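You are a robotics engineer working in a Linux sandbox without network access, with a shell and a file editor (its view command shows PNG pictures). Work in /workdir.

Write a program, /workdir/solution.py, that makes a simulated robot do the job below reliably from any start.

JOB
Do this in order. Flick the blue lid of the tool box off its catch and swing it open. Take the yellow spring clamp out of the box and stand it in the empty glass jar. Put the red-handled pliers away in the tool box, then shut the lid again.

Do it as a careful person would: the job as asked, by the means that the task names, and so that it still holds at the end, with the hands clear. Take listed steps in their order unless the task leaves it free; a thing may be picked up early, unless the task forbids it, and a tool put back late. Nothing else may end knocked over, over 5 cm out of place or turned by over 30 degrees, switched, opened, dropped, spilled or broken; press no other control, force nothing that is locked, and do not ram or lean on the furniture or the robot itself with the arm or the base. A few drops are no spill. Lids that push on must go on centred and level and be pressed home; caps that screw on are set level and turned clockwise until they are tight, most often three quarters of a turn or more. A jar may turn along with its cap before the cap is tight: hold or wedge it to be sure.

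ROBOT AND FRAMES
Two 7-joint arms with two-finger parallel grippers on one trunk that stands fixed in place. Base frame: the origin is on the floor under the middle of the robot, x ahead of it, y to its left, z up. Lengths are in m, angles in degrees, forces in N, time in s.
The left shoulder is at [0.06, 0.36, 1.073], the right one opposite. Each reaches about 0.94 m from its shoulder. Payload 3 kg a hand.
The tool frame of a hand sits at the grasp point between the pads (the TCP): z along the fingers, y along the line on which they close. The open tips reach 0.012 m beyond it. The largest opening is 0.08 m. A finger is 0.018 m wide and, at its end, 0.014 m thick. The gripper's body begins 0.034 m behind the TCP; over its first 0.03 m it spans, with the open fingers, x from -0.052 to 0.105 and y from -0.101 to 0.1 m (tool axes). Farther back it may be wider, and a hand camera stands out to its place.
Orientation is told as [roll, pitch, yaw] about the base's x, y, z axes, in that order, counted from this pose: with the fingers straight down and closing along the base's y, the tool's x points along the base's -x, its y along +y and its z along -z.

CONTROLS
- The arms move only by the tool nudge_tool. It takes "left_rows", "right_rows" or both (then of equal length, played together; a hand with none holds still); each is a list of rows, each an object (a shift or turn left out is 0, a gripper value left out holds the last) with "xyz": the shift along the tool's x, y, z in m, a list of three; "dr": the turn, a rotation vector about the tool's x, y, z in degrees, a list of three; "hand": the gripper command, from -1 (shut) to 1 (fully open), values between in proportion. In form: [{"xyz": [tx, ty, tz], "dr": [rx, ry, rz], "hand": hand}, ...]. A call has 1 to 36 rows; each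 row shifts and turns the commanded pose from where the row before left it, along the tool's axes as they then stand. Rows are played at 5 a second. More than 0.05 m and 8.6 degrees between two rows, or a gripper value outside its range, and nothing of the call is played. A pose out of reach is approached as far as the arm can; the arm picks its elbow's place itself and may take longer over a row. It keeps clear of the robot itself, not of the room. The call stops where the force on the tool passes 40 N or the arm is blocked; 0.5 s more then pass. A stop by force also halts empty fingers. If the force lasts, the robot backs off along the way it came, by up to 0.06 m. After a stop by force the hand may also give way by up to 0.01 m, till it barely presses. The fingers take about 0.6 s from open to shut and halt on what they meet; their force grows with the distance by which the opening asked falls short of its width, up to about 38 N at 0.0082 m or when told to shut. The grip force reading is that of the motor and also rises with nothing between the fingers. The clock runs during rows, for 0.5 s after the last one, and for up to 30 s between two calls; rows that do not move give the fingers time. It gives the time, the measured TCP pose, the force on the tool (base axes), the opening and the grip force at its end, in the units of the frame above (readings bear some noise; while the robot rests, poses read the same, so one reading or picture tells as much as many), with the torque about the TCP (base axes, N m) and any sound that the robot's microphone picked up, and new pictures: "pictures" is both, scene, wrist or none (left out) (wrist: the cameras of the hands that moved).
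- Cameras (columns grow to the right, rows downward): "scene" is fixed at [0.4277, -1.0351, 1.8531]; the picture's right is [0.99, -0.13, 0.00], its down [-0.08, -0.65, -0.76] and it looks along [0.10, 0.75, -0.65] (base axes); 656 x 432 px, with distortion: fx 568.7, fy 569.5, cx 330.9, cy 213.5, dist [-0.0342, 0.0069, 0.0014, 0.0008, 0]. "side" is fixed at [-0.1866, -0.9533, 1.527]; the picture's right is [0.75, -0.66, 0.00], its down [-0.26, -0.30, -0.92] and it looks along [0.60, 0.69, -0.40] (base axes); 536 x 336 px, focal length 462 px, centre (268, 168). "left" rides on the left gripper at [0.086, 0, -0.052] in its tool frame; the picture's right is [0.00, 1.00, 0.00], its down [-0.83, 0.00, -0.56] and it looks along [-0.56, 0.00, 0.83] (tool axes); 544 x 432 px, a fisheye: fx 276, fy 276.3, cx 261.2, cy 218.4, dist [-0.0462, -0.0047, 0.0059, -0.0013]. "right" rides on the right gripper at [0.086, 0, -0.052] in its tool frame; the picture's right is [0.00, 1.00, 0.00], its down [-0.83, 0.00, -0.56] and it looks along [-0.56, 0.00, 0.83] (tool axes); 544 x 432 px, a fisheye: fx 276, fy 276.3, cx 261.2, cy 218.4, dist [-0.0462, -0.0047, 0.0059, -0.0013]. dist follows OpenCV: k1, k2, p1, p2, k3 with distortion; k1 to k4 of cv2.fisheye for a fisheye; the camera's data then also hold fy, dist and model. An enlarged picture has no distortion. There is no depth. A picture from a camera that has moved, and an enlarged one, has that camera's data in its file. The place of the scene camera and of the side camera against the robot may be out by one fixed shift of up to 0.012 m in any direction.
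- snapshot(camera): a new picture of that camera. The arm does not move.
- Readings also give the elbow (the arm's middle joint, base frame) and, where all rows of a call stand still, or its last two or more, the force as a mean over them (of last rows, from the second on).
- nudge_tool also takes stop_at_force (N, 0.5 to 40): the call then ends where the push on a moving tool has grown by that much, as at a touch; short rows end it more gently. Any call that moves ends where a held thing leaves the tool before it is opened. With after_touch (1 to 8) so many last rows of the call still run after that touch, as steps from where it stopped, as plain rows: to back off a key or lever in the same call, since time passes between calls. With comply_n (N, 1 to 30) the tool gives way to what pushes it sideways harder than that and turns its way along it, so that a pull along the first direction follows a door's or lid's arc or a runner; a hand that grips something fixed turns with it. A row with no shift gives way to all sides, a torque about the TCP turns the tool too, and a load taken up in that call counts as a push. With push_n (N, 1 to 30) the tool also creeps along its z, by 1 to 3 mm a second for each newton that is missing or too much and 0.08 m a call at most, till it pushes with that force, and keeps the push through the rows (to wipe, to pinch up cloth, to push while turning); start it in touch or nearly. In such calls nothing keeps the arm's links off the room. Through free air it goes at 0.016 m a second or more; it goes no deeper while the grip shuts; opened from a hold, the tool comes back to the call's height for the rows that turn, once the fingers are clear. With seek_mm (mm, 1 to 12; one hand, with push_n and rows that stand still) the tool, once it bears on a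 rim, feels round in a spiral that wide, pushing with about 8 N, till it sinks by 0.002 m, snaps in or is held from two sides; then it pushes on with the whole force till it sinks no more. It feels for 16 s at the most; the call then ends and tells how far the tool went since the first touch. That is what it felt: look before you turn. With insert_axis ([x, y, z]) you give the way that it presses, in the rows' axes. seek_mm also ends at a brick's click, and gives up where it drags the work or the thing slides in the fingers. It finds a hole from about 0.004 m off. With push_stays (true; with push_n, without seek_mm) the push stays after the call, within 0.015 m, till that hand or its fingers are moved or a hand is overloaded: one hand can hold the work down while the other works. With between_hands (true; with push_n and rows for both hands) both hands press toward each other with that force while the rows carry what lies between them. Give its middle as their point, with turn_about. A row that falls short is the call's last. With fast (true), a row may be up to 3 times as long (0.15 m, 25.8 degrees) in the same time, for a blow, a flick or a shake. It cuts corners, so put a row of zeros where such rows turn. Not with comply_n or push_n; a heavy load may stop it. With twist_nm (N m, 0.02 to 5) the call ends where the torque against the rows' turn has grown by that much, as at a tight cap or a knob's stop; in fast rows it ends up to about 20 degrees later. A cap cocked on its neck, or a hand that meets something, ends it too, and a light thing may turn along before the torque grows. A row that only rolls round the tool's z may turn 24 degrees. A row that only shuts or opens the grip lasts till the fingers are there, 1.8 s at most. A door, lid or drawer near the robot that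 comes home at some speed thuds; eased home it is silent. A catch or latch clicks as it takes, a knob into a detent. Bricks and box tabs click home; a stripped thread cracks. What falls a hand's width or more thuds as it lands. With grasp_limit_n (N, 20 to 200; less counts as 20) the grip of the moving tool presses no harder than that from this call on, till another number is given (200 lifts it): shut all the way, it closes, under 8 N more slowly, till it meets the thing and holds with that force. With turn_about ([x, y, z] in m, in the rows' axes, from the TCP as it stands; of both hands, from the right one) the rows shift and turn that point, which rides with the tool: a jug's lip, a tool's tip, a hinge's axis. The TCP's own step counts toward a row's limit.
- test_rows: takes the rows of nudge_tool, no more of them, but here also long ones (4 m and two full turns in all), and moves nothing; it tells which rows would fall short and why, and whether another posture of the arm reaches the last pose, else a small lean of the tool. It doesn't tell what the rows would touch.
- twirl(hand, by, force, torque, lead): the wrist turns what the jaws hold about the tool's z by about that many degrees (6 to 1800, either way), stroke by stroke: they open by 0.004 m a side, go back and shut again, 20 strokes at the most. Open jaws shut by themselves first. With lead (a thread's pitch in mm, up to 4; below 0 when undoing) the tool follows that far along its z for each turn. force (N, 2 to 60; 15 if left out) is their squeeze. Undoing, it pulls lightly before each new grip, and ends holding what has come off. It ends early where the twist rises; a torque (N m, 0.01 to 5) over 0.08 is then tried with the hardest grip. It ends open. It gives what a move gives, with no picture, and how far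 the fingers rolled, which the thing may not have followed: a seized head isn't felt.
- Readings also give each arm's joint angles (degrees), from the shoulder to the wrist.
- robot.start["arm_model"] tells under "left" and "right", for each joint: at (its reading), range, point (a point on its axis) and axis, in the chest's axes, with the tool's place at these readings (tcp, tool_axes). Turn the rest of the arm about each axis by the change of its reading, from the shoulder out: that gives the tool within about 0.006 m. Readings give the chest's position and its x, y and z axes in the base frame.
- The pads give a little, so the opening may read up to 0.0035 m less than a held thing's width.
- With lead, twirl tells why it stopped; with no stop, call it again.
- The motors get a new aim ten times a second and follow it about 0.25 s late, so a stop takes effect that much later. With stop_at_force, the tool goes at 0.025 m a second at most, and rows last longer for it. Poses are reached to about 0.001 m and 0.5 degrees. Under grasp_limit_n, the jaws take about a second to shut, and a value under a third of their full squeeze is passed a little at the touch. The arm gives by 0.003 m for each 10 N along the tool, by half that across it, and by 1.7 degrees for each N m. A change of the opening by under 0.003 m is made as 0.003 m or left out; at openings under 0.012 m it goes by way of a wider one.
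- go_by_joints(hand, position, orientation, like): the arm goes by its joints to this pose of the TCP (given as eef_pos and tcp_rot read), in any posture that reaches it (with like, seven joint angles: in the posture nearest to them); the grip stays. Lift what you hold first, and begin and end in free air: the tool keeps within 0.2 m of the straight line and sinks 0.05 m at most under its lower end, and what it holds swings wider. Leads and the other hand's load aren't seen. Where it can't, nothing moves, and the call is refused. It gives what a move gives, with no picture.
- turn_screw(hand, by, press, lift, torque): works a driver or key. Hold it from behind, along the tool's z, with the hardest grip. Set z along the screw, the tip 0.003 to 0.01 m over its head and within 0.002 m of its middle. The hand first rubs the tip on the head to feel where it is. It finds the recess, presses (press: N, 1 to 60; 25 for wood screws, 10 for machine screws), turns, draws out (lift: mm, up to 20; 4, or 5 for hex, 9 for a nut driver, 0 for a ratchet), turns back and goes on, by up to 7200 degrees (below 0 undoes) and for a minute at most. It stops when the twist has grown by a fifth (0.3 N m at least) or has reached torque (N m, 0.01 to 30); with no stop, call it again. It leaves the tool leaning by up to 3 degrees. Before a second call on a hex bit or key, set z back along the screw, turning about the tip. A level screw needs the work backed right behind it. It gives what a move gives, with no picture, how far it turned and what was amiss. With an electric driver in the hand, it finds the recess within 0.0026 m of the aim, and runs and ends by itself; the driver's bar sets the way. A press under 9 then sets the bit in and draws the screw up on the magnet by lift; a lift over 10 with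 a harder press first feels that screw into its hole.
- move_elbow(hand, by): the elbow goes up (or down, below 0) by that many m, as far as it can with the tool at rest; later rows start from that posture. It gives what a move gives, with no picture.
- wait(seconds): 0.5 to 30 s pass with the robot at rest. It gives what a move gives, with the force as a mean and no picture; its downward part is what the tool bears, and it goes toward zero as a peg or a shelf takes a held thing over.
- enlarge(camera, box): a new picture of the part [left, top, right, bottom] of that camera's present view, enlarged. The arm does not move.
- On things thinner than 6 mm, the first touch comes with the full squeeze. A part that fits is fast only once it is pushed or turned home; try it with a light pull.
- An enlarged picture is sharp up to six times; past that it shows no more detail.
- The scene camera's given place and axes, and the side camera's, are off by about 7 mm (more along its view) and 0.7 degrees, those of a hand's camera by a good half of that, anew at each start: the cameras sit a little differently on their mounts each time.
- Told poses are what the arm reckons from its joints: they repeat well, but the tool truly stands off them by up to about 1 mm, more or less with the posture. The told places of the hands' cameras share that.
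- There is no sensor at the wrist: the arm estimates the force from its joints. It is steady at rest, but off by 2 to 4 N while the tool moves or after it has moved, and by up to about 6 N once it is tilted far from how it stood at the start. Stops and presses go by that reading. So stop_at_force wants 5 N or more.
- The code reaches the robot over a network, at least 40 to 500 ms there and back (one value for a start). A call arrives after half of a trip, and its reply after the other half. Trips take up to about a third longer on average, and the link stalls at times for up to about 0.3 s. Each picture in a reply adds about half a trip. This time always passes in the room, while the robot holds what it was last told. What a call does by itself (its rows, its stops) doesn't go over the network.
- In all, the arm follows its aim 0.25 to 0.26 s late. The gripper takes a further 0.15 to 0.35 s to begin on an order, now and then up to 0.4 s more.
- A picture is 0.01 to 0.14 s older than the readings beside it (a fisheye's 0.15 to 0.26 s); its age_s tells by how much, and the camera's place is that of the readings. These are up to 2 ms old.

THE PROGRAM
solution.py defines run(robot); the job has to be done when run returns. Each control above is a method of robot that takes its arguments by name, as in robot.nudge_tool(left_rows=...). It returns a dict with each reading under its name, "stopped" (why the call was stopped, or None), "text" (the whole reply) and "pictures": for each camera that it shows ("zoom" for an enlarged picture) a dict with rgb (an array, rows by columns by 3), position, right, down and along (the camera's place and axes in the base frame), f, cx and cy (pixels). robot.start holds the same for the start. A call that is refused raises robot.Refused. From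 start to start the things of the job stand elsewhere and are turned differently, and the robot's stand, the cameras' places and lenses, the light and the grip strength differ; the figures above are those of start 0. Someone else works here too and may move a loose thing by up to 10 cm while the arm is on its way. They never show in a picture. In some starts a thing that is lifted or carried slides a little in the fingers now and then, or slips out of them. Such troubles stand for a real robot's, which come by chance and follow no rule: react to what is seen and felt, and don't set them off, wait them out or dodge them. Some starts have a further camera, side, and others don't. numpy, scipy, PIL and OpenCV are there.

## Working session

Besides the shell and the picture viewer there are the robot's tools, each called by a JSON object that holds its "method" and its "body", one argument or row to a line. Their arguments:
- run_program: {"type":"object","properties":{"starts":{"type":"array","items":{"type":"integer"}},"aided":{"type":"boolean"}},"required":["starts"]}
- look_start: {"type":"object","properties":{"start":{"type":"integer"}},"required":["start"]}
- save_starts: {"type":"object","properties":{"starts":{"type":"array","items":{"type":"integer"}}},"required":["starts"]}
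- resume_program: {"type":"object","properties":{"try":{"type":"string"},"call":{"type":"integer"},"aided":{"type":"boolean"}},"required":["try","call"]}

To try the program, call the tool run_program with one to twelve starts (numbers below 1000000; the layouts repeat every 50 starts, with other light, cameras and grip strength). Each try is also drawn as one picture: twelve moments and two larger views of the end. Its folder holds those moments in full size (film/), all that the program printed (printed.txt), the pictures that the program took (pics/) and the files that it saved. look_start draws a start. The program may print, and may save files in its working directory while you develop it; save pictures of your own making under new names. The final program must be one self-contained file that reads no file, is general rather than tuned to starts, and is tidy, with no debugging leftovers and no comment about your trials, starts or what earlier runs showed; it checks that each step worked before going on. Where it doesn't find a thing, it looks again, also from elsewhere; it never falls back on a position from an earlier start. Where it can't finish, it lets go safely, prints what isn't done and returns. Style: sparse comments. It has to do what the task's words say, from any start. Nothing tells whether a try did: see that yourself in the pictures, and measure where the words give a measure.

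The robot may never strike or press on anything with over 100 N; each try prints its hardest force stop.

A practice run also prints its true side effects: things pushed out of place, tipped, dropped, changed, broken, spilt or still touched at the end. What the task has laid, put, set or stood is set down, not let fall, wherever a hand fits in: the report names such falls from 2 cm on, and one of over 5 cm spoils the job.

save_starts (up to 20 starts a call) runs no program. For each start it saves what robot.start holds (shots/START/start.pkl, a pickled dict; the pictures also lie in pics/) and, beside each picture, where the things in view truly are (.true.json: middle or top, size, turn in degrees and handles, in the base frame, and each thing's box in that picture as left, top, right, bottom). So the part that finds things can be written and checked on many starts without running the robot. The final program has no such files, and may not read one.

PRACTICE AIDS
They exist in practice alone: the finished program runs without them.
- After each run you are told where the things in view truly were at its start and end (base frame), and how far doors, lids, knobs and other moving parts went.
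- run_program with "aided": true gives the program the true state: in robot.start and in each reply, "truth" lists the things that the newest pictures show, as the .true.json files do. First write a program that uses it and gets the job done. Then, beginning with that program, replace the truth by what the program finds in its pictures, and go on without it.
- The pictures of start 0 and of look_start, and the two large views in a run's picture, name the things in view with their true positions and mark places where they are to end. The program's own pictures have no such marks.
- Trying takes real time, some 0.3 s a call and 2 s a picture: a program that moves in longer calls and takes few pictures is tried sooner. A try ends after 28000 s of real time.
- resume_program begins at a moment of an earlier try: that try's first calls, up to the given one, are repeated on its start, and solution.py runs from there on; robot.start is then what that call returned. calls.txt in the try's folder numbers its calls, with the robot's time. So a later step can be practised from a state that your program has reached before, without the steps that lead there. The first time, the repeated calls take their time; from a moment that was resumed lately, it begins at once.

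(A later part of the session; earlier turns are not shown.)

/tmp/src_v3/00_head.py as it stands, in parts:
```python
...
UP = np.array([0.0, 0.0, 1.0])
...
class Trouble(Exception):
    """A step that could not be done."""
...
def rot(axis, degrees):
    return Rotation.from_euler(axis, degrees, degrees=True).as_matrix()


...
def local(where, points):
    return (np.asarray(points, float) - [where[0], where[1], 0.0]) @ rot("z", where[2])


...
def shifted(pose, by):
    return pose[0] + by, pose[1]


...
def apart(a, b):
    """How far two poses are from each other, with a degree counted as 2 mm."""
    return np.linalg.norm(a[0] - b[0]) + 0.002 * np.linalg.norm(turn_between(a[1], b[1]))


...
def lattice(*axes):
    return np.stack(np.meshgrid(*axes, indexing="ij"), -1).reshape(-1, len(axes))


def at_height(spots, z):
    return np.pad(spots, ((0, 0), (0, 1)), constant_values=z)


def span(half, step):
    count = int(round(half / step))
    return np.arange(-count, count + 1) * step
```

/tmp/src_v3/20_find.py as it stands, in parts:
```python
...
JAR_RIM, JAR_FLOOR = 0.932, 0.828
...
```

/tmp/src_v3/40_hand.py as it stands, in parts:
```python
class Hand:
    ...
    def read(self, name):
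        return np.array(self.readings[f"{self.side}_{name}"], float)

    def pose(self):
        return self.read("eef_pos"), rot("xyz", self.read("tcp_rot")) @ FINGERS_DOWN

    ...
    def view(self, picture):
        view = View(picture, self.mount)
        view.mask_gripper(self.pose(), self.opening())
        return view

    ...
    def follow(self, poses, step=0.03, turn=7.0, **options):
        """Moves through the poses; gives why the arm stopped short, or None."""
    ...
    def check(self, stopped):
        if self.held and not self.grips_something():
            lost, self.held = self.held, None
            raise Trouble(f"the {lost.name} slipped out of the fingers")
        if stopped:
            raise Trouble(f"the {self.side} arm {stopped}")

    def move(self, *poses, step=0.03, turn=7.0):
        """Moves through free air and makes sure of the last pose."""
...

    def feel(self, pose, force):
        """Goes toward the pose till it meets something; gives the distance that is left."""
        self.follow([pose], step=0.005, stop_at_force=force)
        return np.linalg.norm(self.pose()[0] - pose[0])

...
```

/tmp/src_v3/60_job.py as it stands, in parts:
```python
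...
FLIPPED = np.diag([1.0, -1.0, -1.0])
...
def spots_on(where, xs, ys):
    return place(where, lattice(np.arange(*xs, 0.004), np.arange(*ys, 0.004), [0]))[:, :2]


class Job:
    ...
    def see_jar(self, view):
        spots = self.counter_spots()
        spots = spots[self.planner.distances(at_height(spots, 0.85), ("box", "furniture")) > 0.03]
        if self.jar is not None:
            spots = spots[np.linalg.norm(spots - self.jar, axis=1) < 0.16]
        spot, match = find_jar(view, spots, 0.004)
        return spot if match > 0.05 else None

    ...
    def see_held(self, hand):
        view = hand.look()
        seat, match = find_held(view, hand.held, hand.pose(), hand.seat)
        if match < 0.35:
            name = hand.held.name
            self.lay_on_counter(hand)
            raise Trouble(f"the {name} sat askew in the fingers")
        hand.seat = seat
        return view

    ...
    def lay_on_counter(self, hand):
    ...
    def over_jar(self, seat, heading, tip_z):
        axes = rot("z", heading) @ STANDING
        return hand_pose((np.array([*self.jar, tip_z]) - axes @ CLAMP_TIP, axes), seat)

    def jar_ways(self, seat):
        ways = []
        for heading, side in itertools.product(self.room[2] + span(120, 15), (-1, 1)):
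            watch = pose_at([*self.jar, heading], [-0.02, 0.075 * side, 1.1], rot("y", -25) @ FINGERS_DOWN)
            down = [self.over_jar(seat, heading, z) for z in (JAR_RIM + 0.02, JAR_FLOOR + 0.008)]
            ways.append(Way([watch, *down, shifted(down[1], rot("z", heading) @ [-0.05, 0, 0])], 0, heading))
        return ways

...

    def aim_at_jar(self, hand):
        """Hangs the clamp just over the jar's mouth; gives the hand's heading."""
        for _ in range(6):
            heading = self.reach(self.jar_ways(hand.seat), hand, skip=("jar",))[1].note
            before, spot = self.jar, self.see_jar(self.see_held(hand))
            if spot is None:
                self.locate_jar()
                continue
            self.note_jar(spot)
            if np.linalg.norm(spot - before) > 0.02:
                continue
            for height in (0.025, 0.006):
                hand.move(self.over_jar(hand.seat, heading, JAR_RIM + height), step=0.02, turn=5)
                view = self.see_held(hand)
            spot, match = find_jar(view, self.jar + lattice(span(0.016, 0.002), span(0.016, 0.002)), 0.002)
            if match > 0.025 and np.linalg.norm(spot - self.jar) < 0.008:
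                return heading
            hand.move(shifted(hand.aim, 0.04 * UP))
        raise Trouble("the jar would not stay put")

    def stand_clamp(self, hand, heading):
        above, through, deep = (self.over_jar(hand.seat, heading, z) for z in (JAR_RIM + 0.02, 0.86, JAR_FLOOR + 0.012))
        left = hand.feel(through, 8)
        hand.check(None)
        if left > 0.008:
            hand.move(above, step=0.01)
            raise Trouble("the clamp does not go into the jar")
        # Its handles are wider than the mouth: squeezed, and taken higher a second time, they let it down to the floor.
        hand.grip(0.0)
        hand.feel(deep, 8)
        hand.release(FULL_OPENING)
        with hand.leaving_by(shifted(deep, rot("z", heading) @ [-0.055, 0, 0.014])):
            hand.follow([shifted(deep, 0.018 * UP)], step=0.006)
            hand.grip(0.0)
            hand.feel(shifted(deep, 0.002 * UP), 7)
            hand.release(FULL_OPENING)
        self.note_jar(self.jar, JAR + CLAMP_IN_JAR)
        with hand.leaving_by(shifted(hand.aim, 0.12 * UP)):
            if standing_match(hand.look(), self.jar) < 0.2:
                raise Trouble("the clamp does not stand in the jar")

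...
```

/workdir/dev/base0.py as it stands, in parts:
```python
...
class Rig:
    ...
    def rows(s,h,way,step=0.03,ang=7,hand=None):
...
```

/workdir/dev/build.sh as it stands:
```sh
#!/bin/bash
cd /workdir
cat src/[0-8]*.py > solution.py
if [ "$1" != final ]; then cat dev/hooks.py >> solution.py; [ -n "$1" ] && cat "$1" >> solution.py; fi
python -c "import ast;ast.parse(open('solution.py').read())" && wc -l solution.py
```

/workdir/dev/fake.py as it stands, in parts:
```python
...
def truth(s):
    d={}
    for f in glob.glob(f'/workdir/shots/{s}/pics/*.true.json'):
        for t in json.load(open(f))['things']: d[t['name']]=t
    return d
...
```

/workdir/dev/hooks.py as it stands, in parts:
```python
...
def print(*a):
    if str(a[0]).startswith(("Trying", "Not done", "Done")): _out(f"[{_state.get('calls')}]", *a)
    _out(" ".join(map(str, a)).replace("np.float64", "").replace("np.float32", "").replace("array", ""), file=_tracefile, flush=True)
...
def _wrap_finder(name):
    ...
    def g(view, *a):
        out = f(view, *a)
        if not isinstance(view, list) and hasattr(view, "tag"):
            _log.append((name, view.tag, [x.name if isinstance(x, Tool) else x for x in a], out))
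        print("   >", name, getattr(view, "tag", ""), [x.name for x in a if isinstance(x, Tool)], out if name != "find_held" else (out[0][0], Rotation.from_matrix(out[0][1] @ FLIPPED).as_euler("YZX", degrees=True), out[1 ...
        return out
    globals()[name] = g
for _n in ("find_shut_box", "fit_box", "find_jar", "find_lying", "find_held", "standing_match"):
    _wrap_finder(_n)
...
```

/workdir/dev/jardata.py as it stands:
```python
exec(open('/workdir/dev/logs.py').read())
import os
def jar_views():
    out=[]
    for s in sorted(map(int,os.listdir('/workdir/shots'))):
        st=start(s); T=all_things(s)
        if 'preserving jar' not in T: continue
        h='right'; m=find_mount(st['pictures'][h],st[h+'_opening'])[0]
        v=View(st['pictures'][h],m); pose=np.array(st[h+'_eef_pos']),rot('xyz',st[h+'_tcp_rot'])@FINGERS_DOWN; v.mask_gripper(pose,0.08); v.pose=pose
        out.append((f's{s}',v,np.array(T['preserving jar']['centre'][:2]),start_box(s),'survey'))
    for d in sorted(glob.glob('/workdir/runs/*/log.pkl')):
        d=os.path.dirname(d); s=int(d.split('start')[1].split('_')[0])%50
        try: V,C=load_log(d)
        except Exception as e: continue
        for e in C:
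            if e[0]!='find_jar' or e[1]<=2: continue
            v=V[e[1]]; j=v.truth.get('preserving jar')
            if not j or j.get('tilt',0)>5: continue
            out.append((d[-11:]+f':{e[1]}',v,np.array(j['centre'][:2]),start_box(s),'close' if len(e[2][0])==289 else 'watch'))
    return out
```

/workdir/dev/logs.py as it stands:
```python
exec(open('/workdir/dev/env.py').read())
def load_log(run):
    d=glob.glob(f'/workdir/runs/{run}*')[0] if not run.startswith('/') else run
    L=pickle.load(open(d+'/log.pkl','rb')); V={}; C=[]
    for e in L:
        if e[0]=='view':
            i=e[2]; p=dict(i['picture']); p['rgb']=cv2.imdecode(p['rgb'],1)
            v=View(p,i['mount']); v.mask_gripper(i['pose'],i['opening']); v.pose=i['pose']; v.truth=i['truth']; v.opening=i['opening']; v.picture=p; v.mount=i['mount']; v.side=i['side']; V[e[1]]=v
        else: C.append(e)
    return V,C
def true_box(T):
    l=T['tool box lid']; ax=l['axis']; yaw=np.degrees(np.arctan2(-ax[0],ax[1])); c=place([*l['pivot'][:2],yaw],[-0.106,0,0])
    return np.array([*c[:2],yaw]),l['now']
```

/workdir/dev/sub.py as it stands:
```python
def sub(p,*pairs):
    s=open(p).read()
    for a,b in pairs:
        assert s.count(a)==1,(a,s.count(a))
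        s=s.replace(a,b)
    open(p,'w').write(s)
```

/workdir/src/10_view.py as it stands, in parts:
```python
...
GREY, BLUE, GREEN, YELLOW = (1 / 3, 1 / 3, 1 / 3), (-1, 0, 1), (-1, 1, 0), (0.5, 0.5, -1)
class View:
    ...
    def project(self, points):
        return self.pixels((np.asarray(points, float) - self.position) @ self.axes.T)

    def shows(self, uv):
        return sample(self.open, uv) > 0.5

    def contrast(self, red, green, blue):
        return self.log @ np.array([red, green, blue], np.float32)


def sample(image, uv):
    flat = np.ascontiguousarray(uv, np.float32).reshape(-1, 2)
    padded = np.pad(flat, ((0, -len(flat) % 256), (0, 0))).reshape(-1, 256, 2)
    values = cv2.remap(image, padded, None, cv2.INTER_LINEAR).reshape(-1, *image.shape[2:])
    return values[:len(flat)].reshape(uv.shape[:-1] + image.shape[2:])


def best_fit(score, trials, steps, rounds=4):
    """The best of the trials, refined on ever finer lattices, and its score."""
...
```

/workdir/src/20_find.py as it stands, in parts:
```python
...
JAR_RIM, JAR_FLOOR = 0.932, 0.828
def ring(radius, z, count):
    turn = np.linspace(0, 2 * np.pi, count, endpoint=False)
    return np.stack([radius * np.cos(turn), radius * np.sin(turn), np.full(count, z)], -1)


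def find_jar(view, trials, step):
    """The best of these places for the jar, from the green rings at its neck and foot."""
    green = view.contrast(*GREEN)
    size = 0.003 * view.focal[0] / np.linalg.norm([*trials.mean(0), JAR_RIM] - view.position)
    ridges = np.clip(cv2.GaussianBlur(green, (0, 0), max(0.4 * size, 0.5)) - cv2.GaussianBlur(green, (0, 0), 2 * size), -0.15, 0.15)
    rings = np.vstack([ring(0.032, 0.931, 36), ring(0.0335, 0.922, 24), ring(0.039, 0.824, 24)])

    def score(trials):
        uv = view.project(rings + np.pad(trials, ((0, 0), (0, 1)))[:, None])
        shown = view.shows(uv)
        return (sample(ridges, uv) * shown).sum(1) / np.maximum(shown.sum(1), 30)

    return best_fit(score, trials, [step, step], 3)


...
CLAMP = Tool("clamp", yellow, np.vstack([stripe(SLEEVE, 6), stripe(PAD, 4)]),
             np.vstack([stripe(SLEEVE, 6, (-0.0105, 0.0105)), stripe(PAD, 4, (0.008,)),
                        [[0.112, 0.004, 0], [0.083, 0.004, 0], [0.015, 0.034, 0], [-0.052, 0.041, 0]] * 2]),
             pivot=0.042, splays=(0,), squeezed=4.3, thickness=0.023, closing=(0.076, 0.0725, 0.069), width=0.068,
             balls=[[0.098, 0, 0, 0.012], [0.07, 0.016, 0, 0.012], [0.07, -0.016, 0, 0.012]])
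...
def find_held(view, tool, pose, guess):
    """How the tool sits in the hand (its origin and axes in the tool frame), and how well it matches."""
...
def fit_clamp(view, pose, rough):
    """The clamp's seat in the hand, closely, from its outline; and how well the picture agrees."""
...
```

View /tmp/a.png

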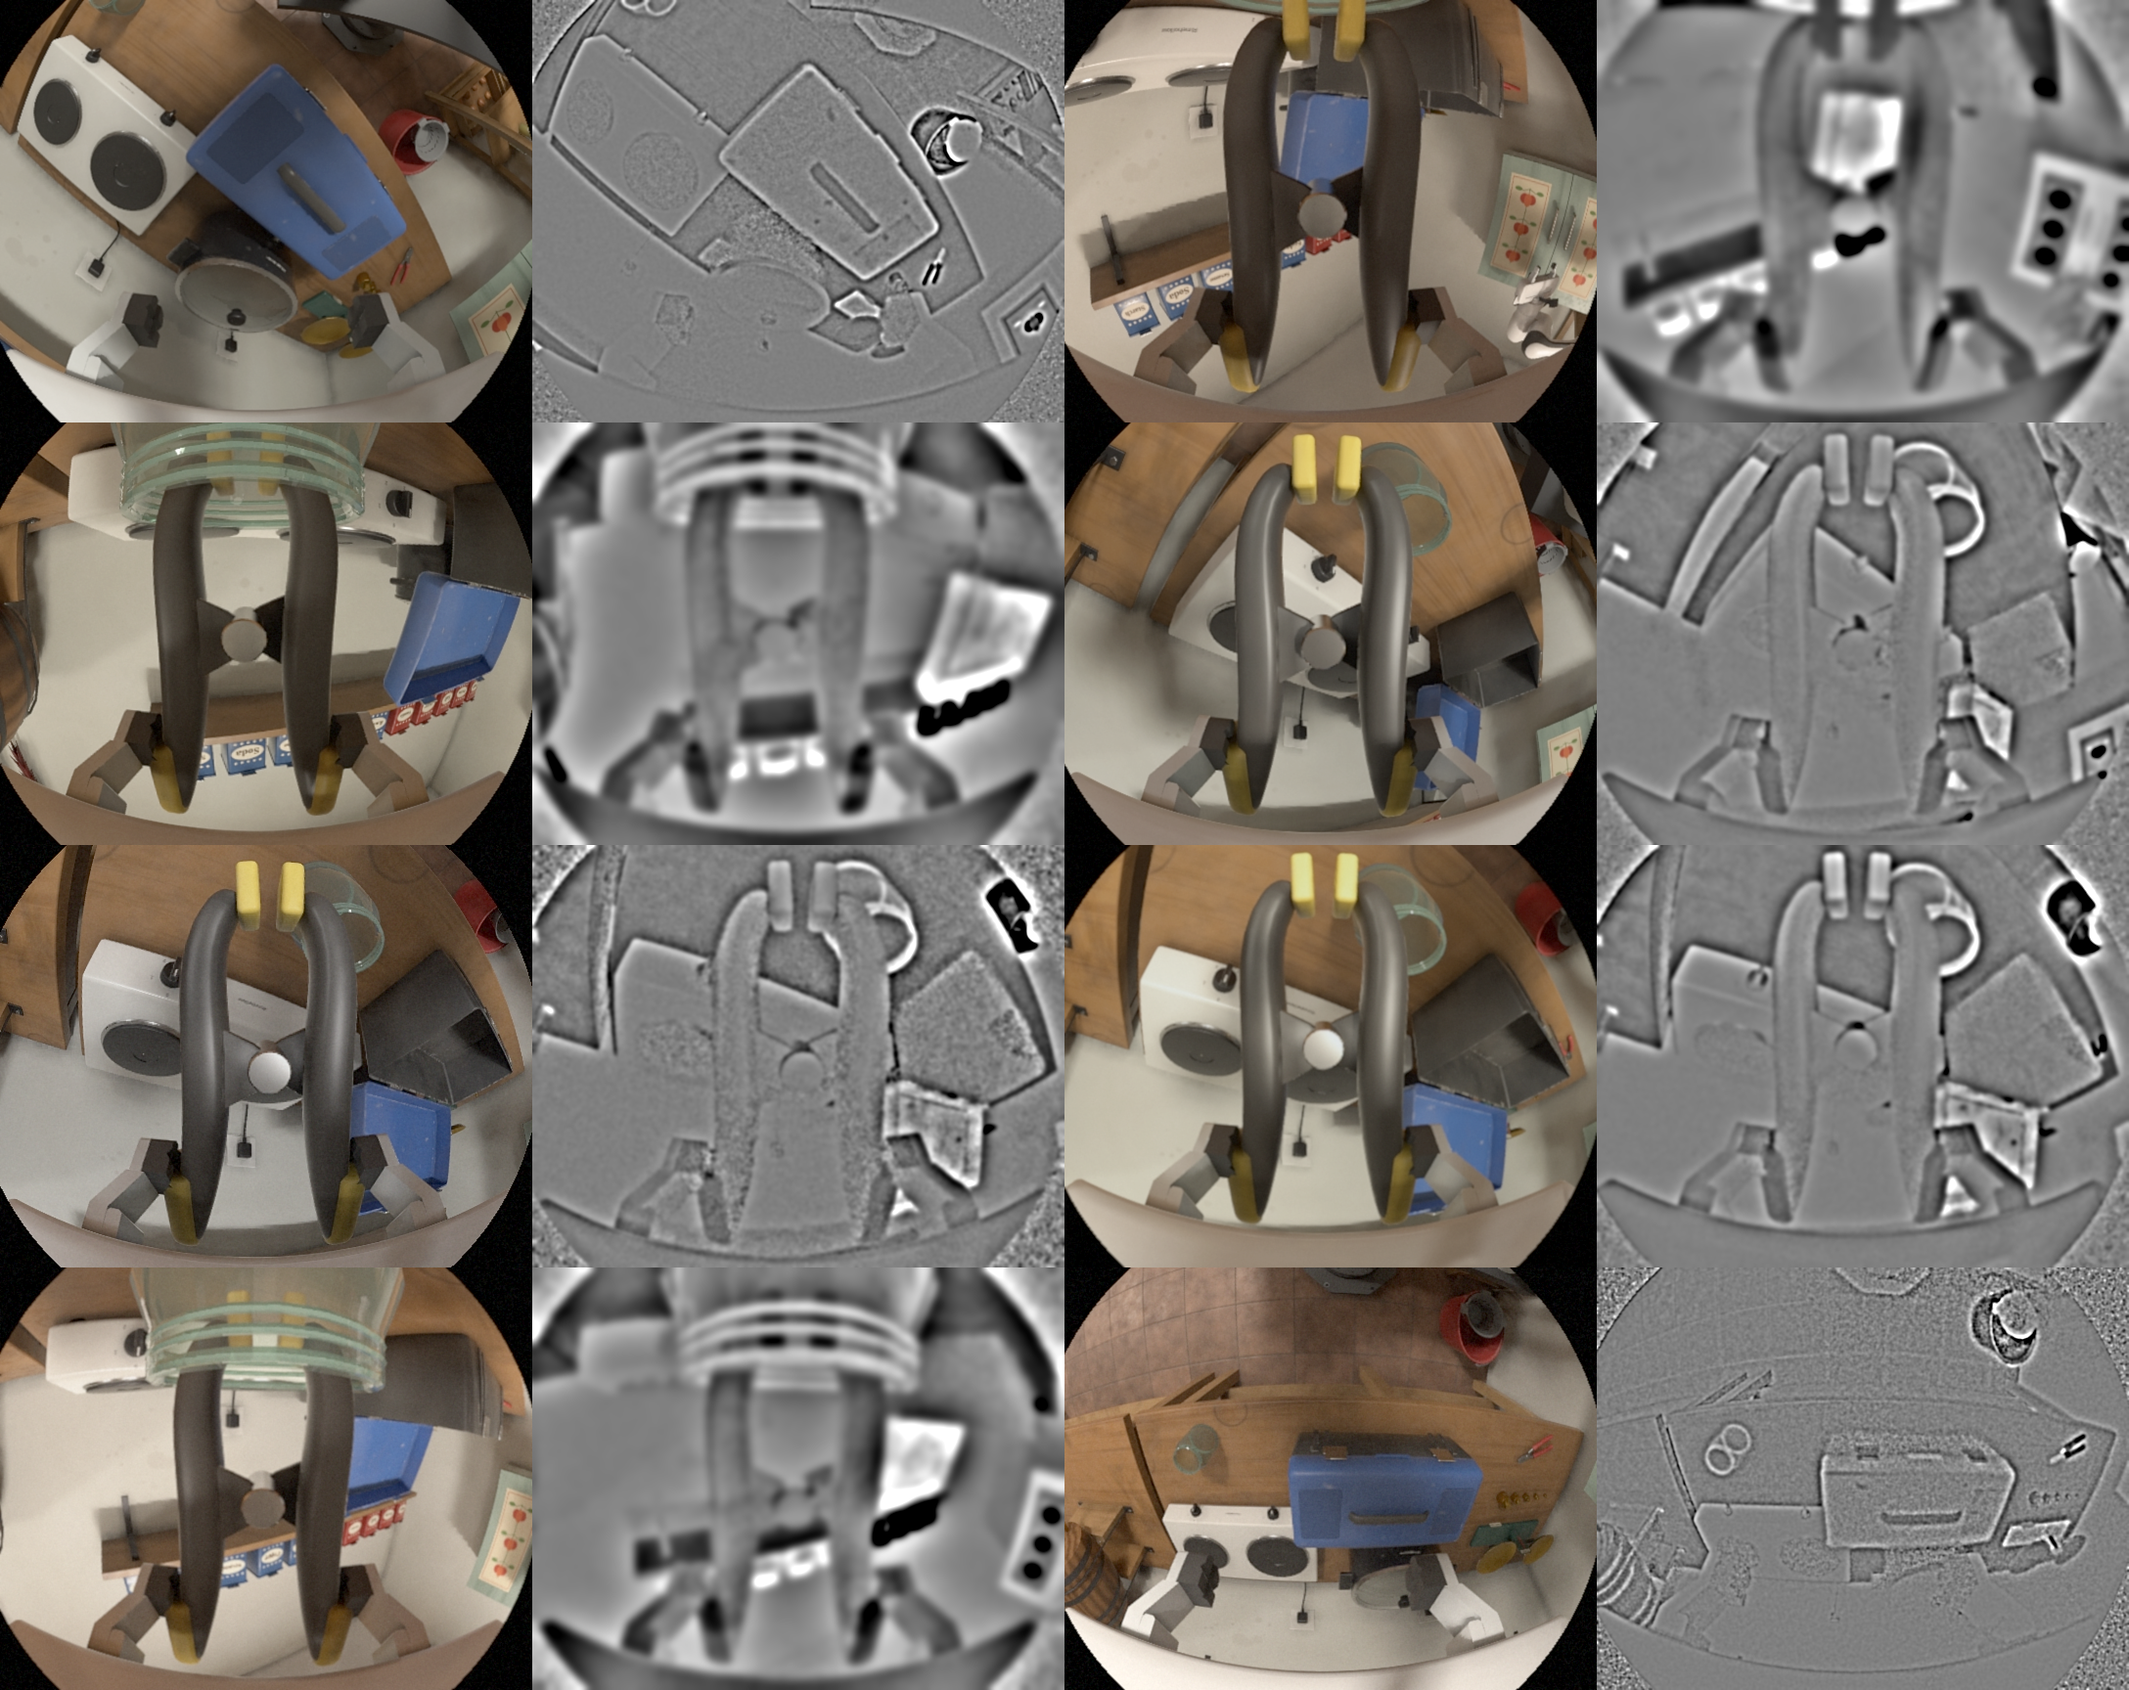

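```bash
cd /workdir && cat > /tmp/v5.py <<'E'
exec(open('/workdir/dev/jardata.py').read())
J=jar_views()
def make(kind):
  def fj(view, trials, step, least):
    green = view.contrast(*GREEN)
    size = 0.003 * view.focal[0] / np.linalg.norm([*trials.mean(0), JAR_RIM] - view.position)
    sm=cv2.GaussianBlur(green, (0, 0), max(0.4 * size, 0.5))
    if kind[0]=='dog': ridges = np.clip(sm - cv2.GaussianBlur(green, (0, 0), 2 * size), -0.15, 0.15)
    else:
        n=2*int(kind[1]*size+1)+1
        th=cv2.morphologyEx(sm,cv2.MORPH_TOPHAT,cv2.getStructuringElement(cv2.MORPH_ELLIPSE,(n,n)))
        th=np.minimum(th,kind[2])
        ridges=th-kind[3]*cv2.GaussianBlur(th,(0,0),2*size)
    rings = np.vstack([ring(0.032, 0.931, 36), ring(0.0335, 0.922, 24), ring(0.039, 0.824, 24)])
    def score(trials):
        uv = view.project(rings + np.pad(trials, ((0, 0), (0, 1)))[:, None])
        shown = view.shows(uv)
        return (sample(ridges, uv) * shown).sum(1) / np.maximum(shown.sum(1), least)
    return best_fit(score, trials, [step, step], 3)
  return fj
for kind_ in [('dog',),('th',2,0.2,1),('th',3,0.2,1),('th',3,0.2,0.5),('th',3,0.12,0.5),('th',4,0.15,0.7)]:
  fj=make(kind_); rows=[]
  for name,v,jar,box,kind in J[::2][:25]+J[50:]:
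    if name.startswith(('/023','023')) and name.endswith('12'): kind='close'
    spots=spots_on(box,(-0.19,0.14),(-0.76,0.76)); spots=spots[(np.abs(local(box,at_height(spots,0))[:,:2])>[0.138,0.23]).any(1)]
    d=np.linalg.norm(spots-jar,axis=1)
    if kind!='survey': r=0.2 if kind=='watch' else 0.06; spots,d=spots[d<r],d[d<r]
    least=16 if kind=='close' else 70
    t=fj(v,spots[d<0.012],0.004,least); f=fj(v,spots[d>0.035],0.004,least)
    rows.append((kind,name,t[1],f[1],np.linalg.norm(t[0]-jar),np.linalg.norm(f[0]-jar)))
  print(kind_)
  for kind in ('survey','watch','close'):
    R=[r for r in rows if r[0]==kind]; t=np.array([r[2] for r in R]); f=np.array([r[3] for r in R])
    print('  ',kind,len(R),'true',np.sort(t)[:4].round(3),np.median(t).round(3),'false',np.sort(f)[-4:].round(3),np.median(f).round(3),'ratio',np.sort(t/f)[:4].round(2),'err',np.sort([r[4]*1000 for r in R])[[len(R)//2,-2,-1]].round(1))
E
time python3 /tmp/v5.py
```

```text
('dog',)
   survey 25 true [0.057 0.062 0.062 0.062] 0.07 false [0.041 0.042 0.042 0.043] 0.034 ratio [1.47 1.78 1.82 1.84] err [3.4 6.5 6.9]
   watch 17 true [0.046 0.052 0.06  0.064] 0.076 false [0.032 0.032 0.034 0.034] 0.024 ratio [1.85 1.93 2.17 2.32] err [2.1 3.2 3.4]
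   close 13 true [0.042 0.044 0.056 0.056] 0.068 false [0.032 0.036 0.039 0.051] 0.028 ratio [1.07 1.57 1.58 1.83] err [2.1 3.8 5. ]
('th', 2, 0.2, 1)
   survey 25 true [0.031 0.033 0.035 0.036] 0.047 false [0.018 0.018 0.019 0.022] 0.016 ratio [1.95 2.3  2.38 2.39] err [3.6 7.1 7.4]
   watch 17 true [0.032 0.033 0.038 0.039] 0.047 false [0.013 0.013 0.014 0.014] 0.012 ratio [2.83 3.   3.07 3.11] err [1.6 3.  3. ]
   close 13 true [0.026 0.032 0.039 0.04 ] 0.057 false [0.022 0.023 0.024 0.024] 0.019 ratio [1.42 1.66 1.9  1.98] err [2.2 3.8 4. ]
('th', 3, 0.2, 1)
   survey 25 true [0.041 0.044 0.045 0.045] 0.051 false [0.021 0.022 0.023 0.026] 0.019 ratio [2.24 2.31 2.37 2.37] err [3.6 7.1 7.6]
   watch 17 true [0.034 0.04  0.041 0.042] 0.051 false [0.015 0.015 0.015 0.017] 0.013 ratio [2.22 2.68 3.34 3.38] err [1.6 2.7 3. ]
   close 13 true [0.036 0.042 0.048 0.048] 0.062 false [0.022 0.022 0.023 0.023] 0.021 ratio [1.8  2.03 2.18 2.21] err [2.2 3.8 4.7]
('th', 3, 0.2, 0.5)
   survey 25 true [0.077 0.078 0.078 0.081] 0.088 false [0.045 0.046 0.048 0.051] 0.04 ratio [1.96 2.   2.   2.02] err [4.  7.1 7.6]
   watch 17 true [0.055 0.063 0.064 0.068] 0.083 false [0.036 0.036 0.037 0.038] 0.033 ratio [1.68 1.75 2.08 2.15] err [1.6 2.7 3. ]
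   close 13 true [0.067 0.072 0.081 0.082] 0.095 false [0.05  0.052 0.052 0.053] 0.047 ratio [1.35 1.42 1.54 1.69] err [2.7 3.8 4.7]
('th', 3, 0.12, 0.5)
   survey 25 true [0.064 0.065 0.066 0.066] 0.069 false [0.036 0.038 0.04  0.043] 0.032 ratio [1.75 1.81 1.91 1.92] err [3.6 6.9 7.1]
   watch 17 true [0.04  0.045 0.046 0.048] 0.056 false [0.029 0.029 0.03  0.031] 0.025 ratio [1.45 1.66 1.76 1.9 ] err [1.6 2.7 2.7]
   close 13 true [0.06  0.06  0.061 0.062] 0.066 false [0.042 0.045 0.047 0.048] 0.037 ratio [1.28 1.48 1.49 1.54] err [2.8 5.4 6. ]
('th', 4, 0.15, 0.7)
   survey 25 true [0.061 0.063 0.063 0.064] 0.069 false [0.034 0.035 0.037 0.039] 0.03 ratio [1.9  1.96 2.09 2.09] err [3.6 6.5 6.9]
   watch 17 true [0.041 0.047 0.05  0.05 ] 0.06 false [0.027 0.027 0.028 0.029] 0.025 ratio [1.64 1.87 1.94 2.01] err [1.6 3.  3.6]
   close 13 true [0.056 0.058 0.06  0.062] 0.066 false [0.039 0.041 0.045 0.048] 0.035 ratio [1.29 1.38 1.6  1.66] err [2.1 5.4 6.5]
real	0m47.653s
user	0m47.316s
sys	0m2.131s
```

```bash
cd /workdir && python3 - <<'E'
exec(open('/workdir/dev/sub.py').read())
sub('src/20_find.py',
('''def find_jar(view, trials, step):
    """The best of these places for the jar, from the green rings at its neck and foot."""
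    green = view.contrast(*GREEN)
    size = 0.003 * view.focal[0] / np.linalg.norm([*trials.mean(0), JAR_RIM] - view.position)
    ridges = np.clip(cv2.GaussianBlur(green, (0, 0), max(0.4 * size, 0.5)) - cv2.GaussianBlur(green, (0, 0), 2 * size), -0.15, 0.15)
    rings = np.vstack([ring(0.032, 0.931, 36), ring(0.0335, 0.922, 24), ring(0.039, 0.824, 24)])

    def score(trials):
        uv = view.project(rings + np.pad(trials, ((0, 0), (0, 1)))[:, None])
        shown = view.shows(uv)
        return (sample(ridges, uv) * shown).sum(1) / np.maximum(shown.sum(1), 30)

    return best_fit(score, trials, [step, step], 3)
''','''JAR_RINGS = np.vstack([ring(0.032, 0.931, 36), ring(0.0335, 0.922, 24), ring(0.039, 0.824, 24)])


def find_jar(view, trials, step, in_sight=70):
    """The best of these places for the jar, from the thin green rings at its neck and foot."""
    size = 0.003 * view.focal[0] / np.linalg.norm([*trials.mean(0), JAR_RIM] - view.position)
    green = cv2.GaussianBlur(view.contrast(*GREEN), (0, 0), max(0.4 * size, 0.5))
    disc = cv2.getStructuringElement(cv2.MORPH_ELLIPSE, (2 * int(3 * size) + 3,) * 2)
    lines = np.minimum(cv2.morphologyEx(green, cv2.MORPH_TOPHAT, disc), 0.2)
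    lines -= cv2.GaussianBlur(lines, (0, 0), 2 * size)

    def score(trials):
        uv = view.project(JAR_RINGS + at_height(trials, 0)[:, None])
        shown = view.shows(uv)
        return (sample(lines, uv) * shown).sum(1) / np.maximum(shown.sum(1), in_sight)

    return best_fit(score, trials, [step, step], 3)


def jar_has_moved(view, jar):
    """Whether a close picture should show some of the jar's neck at this place, and doesn't."""
    if view.shows(view.project(JAR_RINGS + [*jar, 0])).sum() < 16:
        return False
    spot, match = find_jar(view, jar + lattice(span(0.016, 0.002), span(0.016, 0.002)), 0.002, 16)
    return match < 0.025 or np.linalg.norm(spot - jar) > 0.008
'''))
sub('src/60_job.py',
('return spot if match > 0.05 else None','return spot if match > 0.03 else None'),
('''        if match < 0.35:
            name = hand.held.name
            self.lay_on_counter(hand)
''','''        if hand.held is CLAMP and match > 0.35:
            seat, match = fit_clamp(view, hand.pose(), seat)
        if match < 0.35:
            name = hand.held.name
            hand.move(shifted(hand.aim, 0.03 * UP))
            self.lay_on_counter(hand)
'''),
('[-0.02, 0.075 * side, 1.1]','[0.0, 0.125 * side, 1.1]'),
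('''        """Hangs the clamp just over the jar's mouth; gives the hand's heading."""''',
 '''        """Brings the clamp's pads into the jar's mouth; gives the hand's heading."""'''),
('''            if np.linalg.norm(spot - before) > 0.02:
                continue
            for height in (0.025, 0.006):
                hand.move(self.over_jar(hand.seat, heading, JAR_RIM + height), step=0.02, turn=5)
                view = self.see_held(hand)
            spot, match = find_jar(view, self.jar + lattice(span(0.016, 0.002), span(0.016, 0.002)), 0.002)
            if match > 0.025 and np.linalg.norm(spot - self.jar) < 0.008:
                return heading
            hand.move(shifted(hand.aim, 0.04 * UP))
        raise Trouble("the jar would not stay put")
''','''            if np.linalg.norm(spot - before) < 0.02:
                if self.dip(hand, heading):
                    return heading
                hand.move(shifted(hand.aim, 0.05 * UP))
        raise Trouble("the clamp cannot be lined up with the jar")
'''),
('''    def aim_at_jar(self, hand):''','''    def dip(self, hand, heading):
        """Lowers the pads into the mouth; False if the clamp or the jar is not where it should be."""
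        def at(height):
            return self.over_jar(hand.seat, heading, JAR_RIM + height)

        hand.move(at(0.025), step=0.02, turn=5)
        if jar_has_moved(self.see_held(hand), self.jar):
            return False
        hand.move(at(0.01))
        left = hand.feel(at(-0.008), 8)
        hand.check(None)
        return left < 0.004 and not jar_has_moved(self.see_held(hand), self.jar) and apart(hand.aim, at(-0.008)) < 0.012

    def aim_at_jar(self, hand):'''),
('''        above, through, deep = (self.over_jar(hand.seat, heading, z) for z in (JAR_RIM + 0.02, 0.86, JAR_FLOOR + 0.012))
        left = hand.feel(through, 8)
''','''        above, mouth, through, deep = (self.over_jar(hand.seat, heading, z)
                                       for z in (JAR_RIM + 0.02, JAR_RIM - 0.012, 0.86, JAR_FLOOR + 0.011))
        left = hand.feel(through, 8, by=[mouth])
'''),
)
sub('src/40_hand.py',
('''    def feel(self, pose, force):
        """Goes toward the pose till it meets something; gives the distance that is left."""
        self.follow([pose], step=0.005, stop_at_force=force)''','''    def feel(self, pose, force, by=()):
        """Goes toward the pose till it meets something; gives the distance that is left."""
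        self.follow([*by, pose], step=0.005, stop_at_force=force)'''))
sub('dev/hooks.py',('"find_held", "standing_match"):','"find_held", "fit_clamp", "jar_has_moved", "standing_match"):'),
('out if name != "find_held" else','out if name not in ("find_held", "fit_clamp") else'))
E
cat dev/fake.py dev/fakeall.sh; cat > /tmp/v6.py <<'E'
exec(open('/workdir/dev/logs.py').read())
for run in ('023_start2','023_start22'):
    V,C=load_log('/workdir/runs/'+run); v=V[12]
    g=(np.array([0,0,0.004]),rot('y',-25)@FLIPPED)
    r,m=find_held(v,CLAMP,v.pose,g); s,a=fit_clamp(v,v.pose,r)
    X=v.pose[1]@s[1]; print(m,a,s[0],np.degrees(np.arctan2(-X[2,0],X[2,2])),v.truth['spring clamp']['tilt'],jar_has_moved(v,np.array(v.truth['preserving jar']['centre'][:2])))
E
python3 /tmp/v6.py
```

```text
exec(open('/workdir/dev/env.py').read())
import traceback
def truth(s):
    d={}
    for f in glob.glob(f'/workdir/shots/{s}/pics/*.true.json'):
        for t in json.load(open(f))['things']: d[t['name']]=t
    return d
class Fake:
    class Refused(Exception): pass
    def __init__(s,n,verbose):
        s.start=start(n); T=truth(n); s.v=verbose
        s.arm={h:Arm(s.start,h) for h in HANDS}; s.q={h:np.array(s.start[h+'_joint angles']) for h in HANDS}
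        s.aim={h:(np.array(s.start[h+'_eef_pos']),rot('xyz',s.start[h+'_tcp_rot'])@FINGERS_DOWN) for h in HANDS}
        s.op={h:0.08 for h in HANDS}; s.calls=0; s.jcalls=0; s.rows=0
        ax=T['tool box lid']['axis']; yaw=np.degrees(np.arctan2(-ax[0],ax[1])); c=place([*T['tool box lid']['pivot'][:2],yaw],[-0.106,0,0])
        s.box=np.array([*c[:2],yaw]); s.lid=0; s.jar=np.array(T['preserving jar']['centre'][:2])
        p=T['pliers']; s.pl=np.array([*place([*p['centre'][:2],p['yaw']],[0.004,0.007,0])[:2],p['yaw']]); s.step=''; s.trace=[]
    def reply(s):
        r={'stopped':None,'text':'','pictures':s.start['pictures']}
        for h in HANDS:
            p,R,_=s.arm[h].forward(s.q[h]); r[h+'_eef_pos']=p[0]; r[h+'_tcp_rot']=Rotation.from_matrix(R[0]@FINGERS_DOWN).as_euler('xyz',degrees=True)
            r[h+'_joint angles']=s.q[h]; r[h+'_opening']=s.op[h]; r[h+'_ft_force']=[0,0,0]; r[h+'_finger_force']=38
        return r
    def snapshot(s,camera): return s.reply()
    def nudge_tool(s,**k):
        h='left' if 'left_rows' in k else 'right'; s.calls+=1
        assert 1<=len(k[h+'_rows'])<=36
        for row in k[h+'_rows']:
            p,R=s.aim[h]; d=np.array(row.get('xyz',[0,0,0.])); w=np.array(row.get('dr',[0,0,0.])); s.rows+=1
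            m=3 if k.get('fast') else 1
            assert np.linalg.norm(d)<=0.05*m and np.linalg.norm(w)<=8.6*m
            s.aim[h]=(p+R@d,R@rotvec(w))
            q,ok=s.arm[h].solve(*s.aim[h],s.q[h],10); s.q[h]=q[0]; s.trace.append((h,q[0]))
            if not ok[0]: print('   SHORT',s.step,h,s.aim[h][0],q[0].round())
            if 'hand' in row:
                s.op[h]=(row['hand']+1)*0.04
                if s.op[h]<0.01:
                    l=local(s.box,s.aim[h][0])
                    if abs(l[1])<0.01 and (l[0]>-0.125) and l[2]>0.94: s.op[h]=0.07
                    elif l[2]<0.85: s.op[h]=0.046
                    elif l[2]<1.0 and np.linalg.norm(s.aim[h][0][:2]-s.jar)<0.02: s.op[h]=0.054
        if k.get('fast'): s.lid=2.4
        return s.reply()
    def go_by_joints(s,hand,position,orientation,like):
        s.calls+=1; s.jcalls+=1
        s.aim[hand]=(np.array(position),rot('xyz',orientation)@FINGERS_DOWN)
        q,ok=s.arm[hand].solve(*s.aim[hand],np.array(like),20); assert ok[0]; s.q[hand]=q[0]; s.trace.append((hand,q[0]))
        return s.reply()
R=None
find_mount=lambda p,o:(np.zeros(6),1)
find_shut_box=lambda v:(R.box+[0.005,0.005,1],1)
def fit_box(view,where,angle,edges,reach):
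    if edges is OVER_OPEN_LID or edges is FROM_ABOVE: return where,105,1
    return R.box,(0 if R.step=='shut_lid' else R.lid),1
find_jar=lambda v,t,s:(R.jar,1)
def find_lying(view,tool,floor,spots):
    if tool is CLAMP: return np.array([*place(R.box,[0.016,0,0])[:2],R.box[2]+180]),1
    return R.pl,1
find_held=lambda view,tool,pose,guess:(guess,1)
_aside=Job.draw_aside
def aside(self,tool,where):
    _aside(self,tool,where); away=np.sign(local(where,place(self.room,[-0.06,0.38,0]))[1])
    R.pl=np.array([*place(where,[0,away*0.07,0])[:2],where[2]]); R.notes.append('HOOK')
Job.draw_aside=aside
_lay=Job.lay_down
def lay(self,hand,way):
    seat=hand.seat; _lay(self,hand,way); p,A=way.poses[1]; x=(A@seat[1])[:,0]
    if np.abs(local(self.box,p)[1])>0.2:
        R.pl=np.array([*(p+A@seat[0])[:2],np.degrees(np.arctan2(x[1],x[0]))]); R.notes.append('STAGE')
Job.lay_down=lay
standing_match=lambda v,j:1
_hover=Job.hover
def hover(self,tool,*a):
    h,w=_hover(self,tool,*a); R.notes.append(f'({tool.name[0]} lean {np.degrees(np.arccos(min(1,-w.poses[2][1][2,2]))):.0f} cost {w.cost:.1f})'); return h,w
Job.hover=hover
_pt=Job.pinching_tab
def pt(self,hand,angle,pitches):
    R.notes.append(str(pitches).replace(' ','')); return _pt(self,hand,angle,pitches)
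Job.pinching_tab=pt
_ch=Planner.rank
def ch(self,ways,hands,*a,**k):
    try: out=_ch(self,ways,hands,*a,**k)
    except OutOfReach:
        if R.v: print('  plan',R.step,len(ways),[h.side for h in hands],None)
        raise
    o=out[0]
    if R.v: print('  plan',R.step,len(ways),[h.side for h in hands],(o[1].side,o[2].round(),o[0].note if not isinstance(o[0].note,tuple) else '',o[0].poses[-1][0]))
    if len(hands)==2: R.notes.append(o[1].side[0])
    return out
Planner.rank=ch
_tr=Planner.travel
def tr(self,*a):
    ok=_tr(self,*a)
    if not ok: R.notes.append('NOROUTE')
    return ok
Planner.travel=tr
def go(n,verbose=False):
    global R
    R=Fake(n,verbose); R.notes=[]; t=time.time()
    try:
        job=Job(R)
        for name in ('survey','open_lid','move_clamp','stow_pliers','shut_lid'):
            R.step=name; j=R.jcalls; getattr(job,name)(); R.notes.append(f'{name[:5]}:{R.jcalls-j}')
        for h in job.hands: job.park(h)
        res='ok'
    except Trouble as e:
        res=f'FAIL {R.step} {e}'
        if verbose: traceback.print_exc()
    print(n,res,'calls',R.calls,'rows',R.rows,' '.join(R.notes),round(time.time()-t),'s',flush=True)
if __name__=='__main__':
    a=[int(x) for x in sys.argv[1:] if x!='v']
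    for n in a: go(n,'v' in sys.argv)
export OMP_NUM_THREADS=1 OPENBLAS_NUM_THREADS=1; cd /workdir
python dev/fake.py $(seq 1 2 49) > /tmp/a.txt 2>&1 &  python dev/fake.py $(seq 0 2 49) > /tmp/b.txt 2>&1; wait; cat /tmp/a.txt /tmp/b.txt | cut -c1-220
0.6310302358627319 0.762589928057554 [-0.0004 -0.0004  0.0083] 90.51373639605485 91 False
0.4861287320560879 0.7517241379310344 [-0.0025  0.      0.0069] 91.39314257495572 91 False
```

```bash
cd /workdir && python3 - <<'E'
exec(open('/workdir/dev/sub.py').read())
sub('dev/fake.py',("find_held=lambda view,tool,pose,guess:(guess,1)\n","find_held=lambda view,tool,pose,guess:(guess,1)\nfit_clamp=lambda view,pose,guess:(guess,1)\njar_has_moved=lambda v,j:False\n"))
E
time dev/fakeall.sh | grep -v ' ok .*' ; grep -c ' ok ' /tmp/a.txt /tmp/b.txt; grep -h NOROUTE /tmp/a.txt /tmp/b.txt | cut -c1-200; dev/build.sh
```

```text
/tmp/a.txt:25
/tmp/b.txt:25
1567 solution.pybash: dev/fakeall.sh: Permission denied

real	0m0.003s
user	0m0.001s
sys	0m0.002s
```

```bash
cd /workdir && time bash dev/fakeall.sh | grep -v ' ok .*' ; grep -c ' ok ' /tmp/a.txt /tmp/b.txt; grep -h NOROUTE /tmp/a.txt /tmp/b.txt | cut -c1-200
```

```text
/tmp/a.txt:25
/tmp/b.txt:25
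real	6m39.675s
user	12m39.011s
sys	0m12.143s
```

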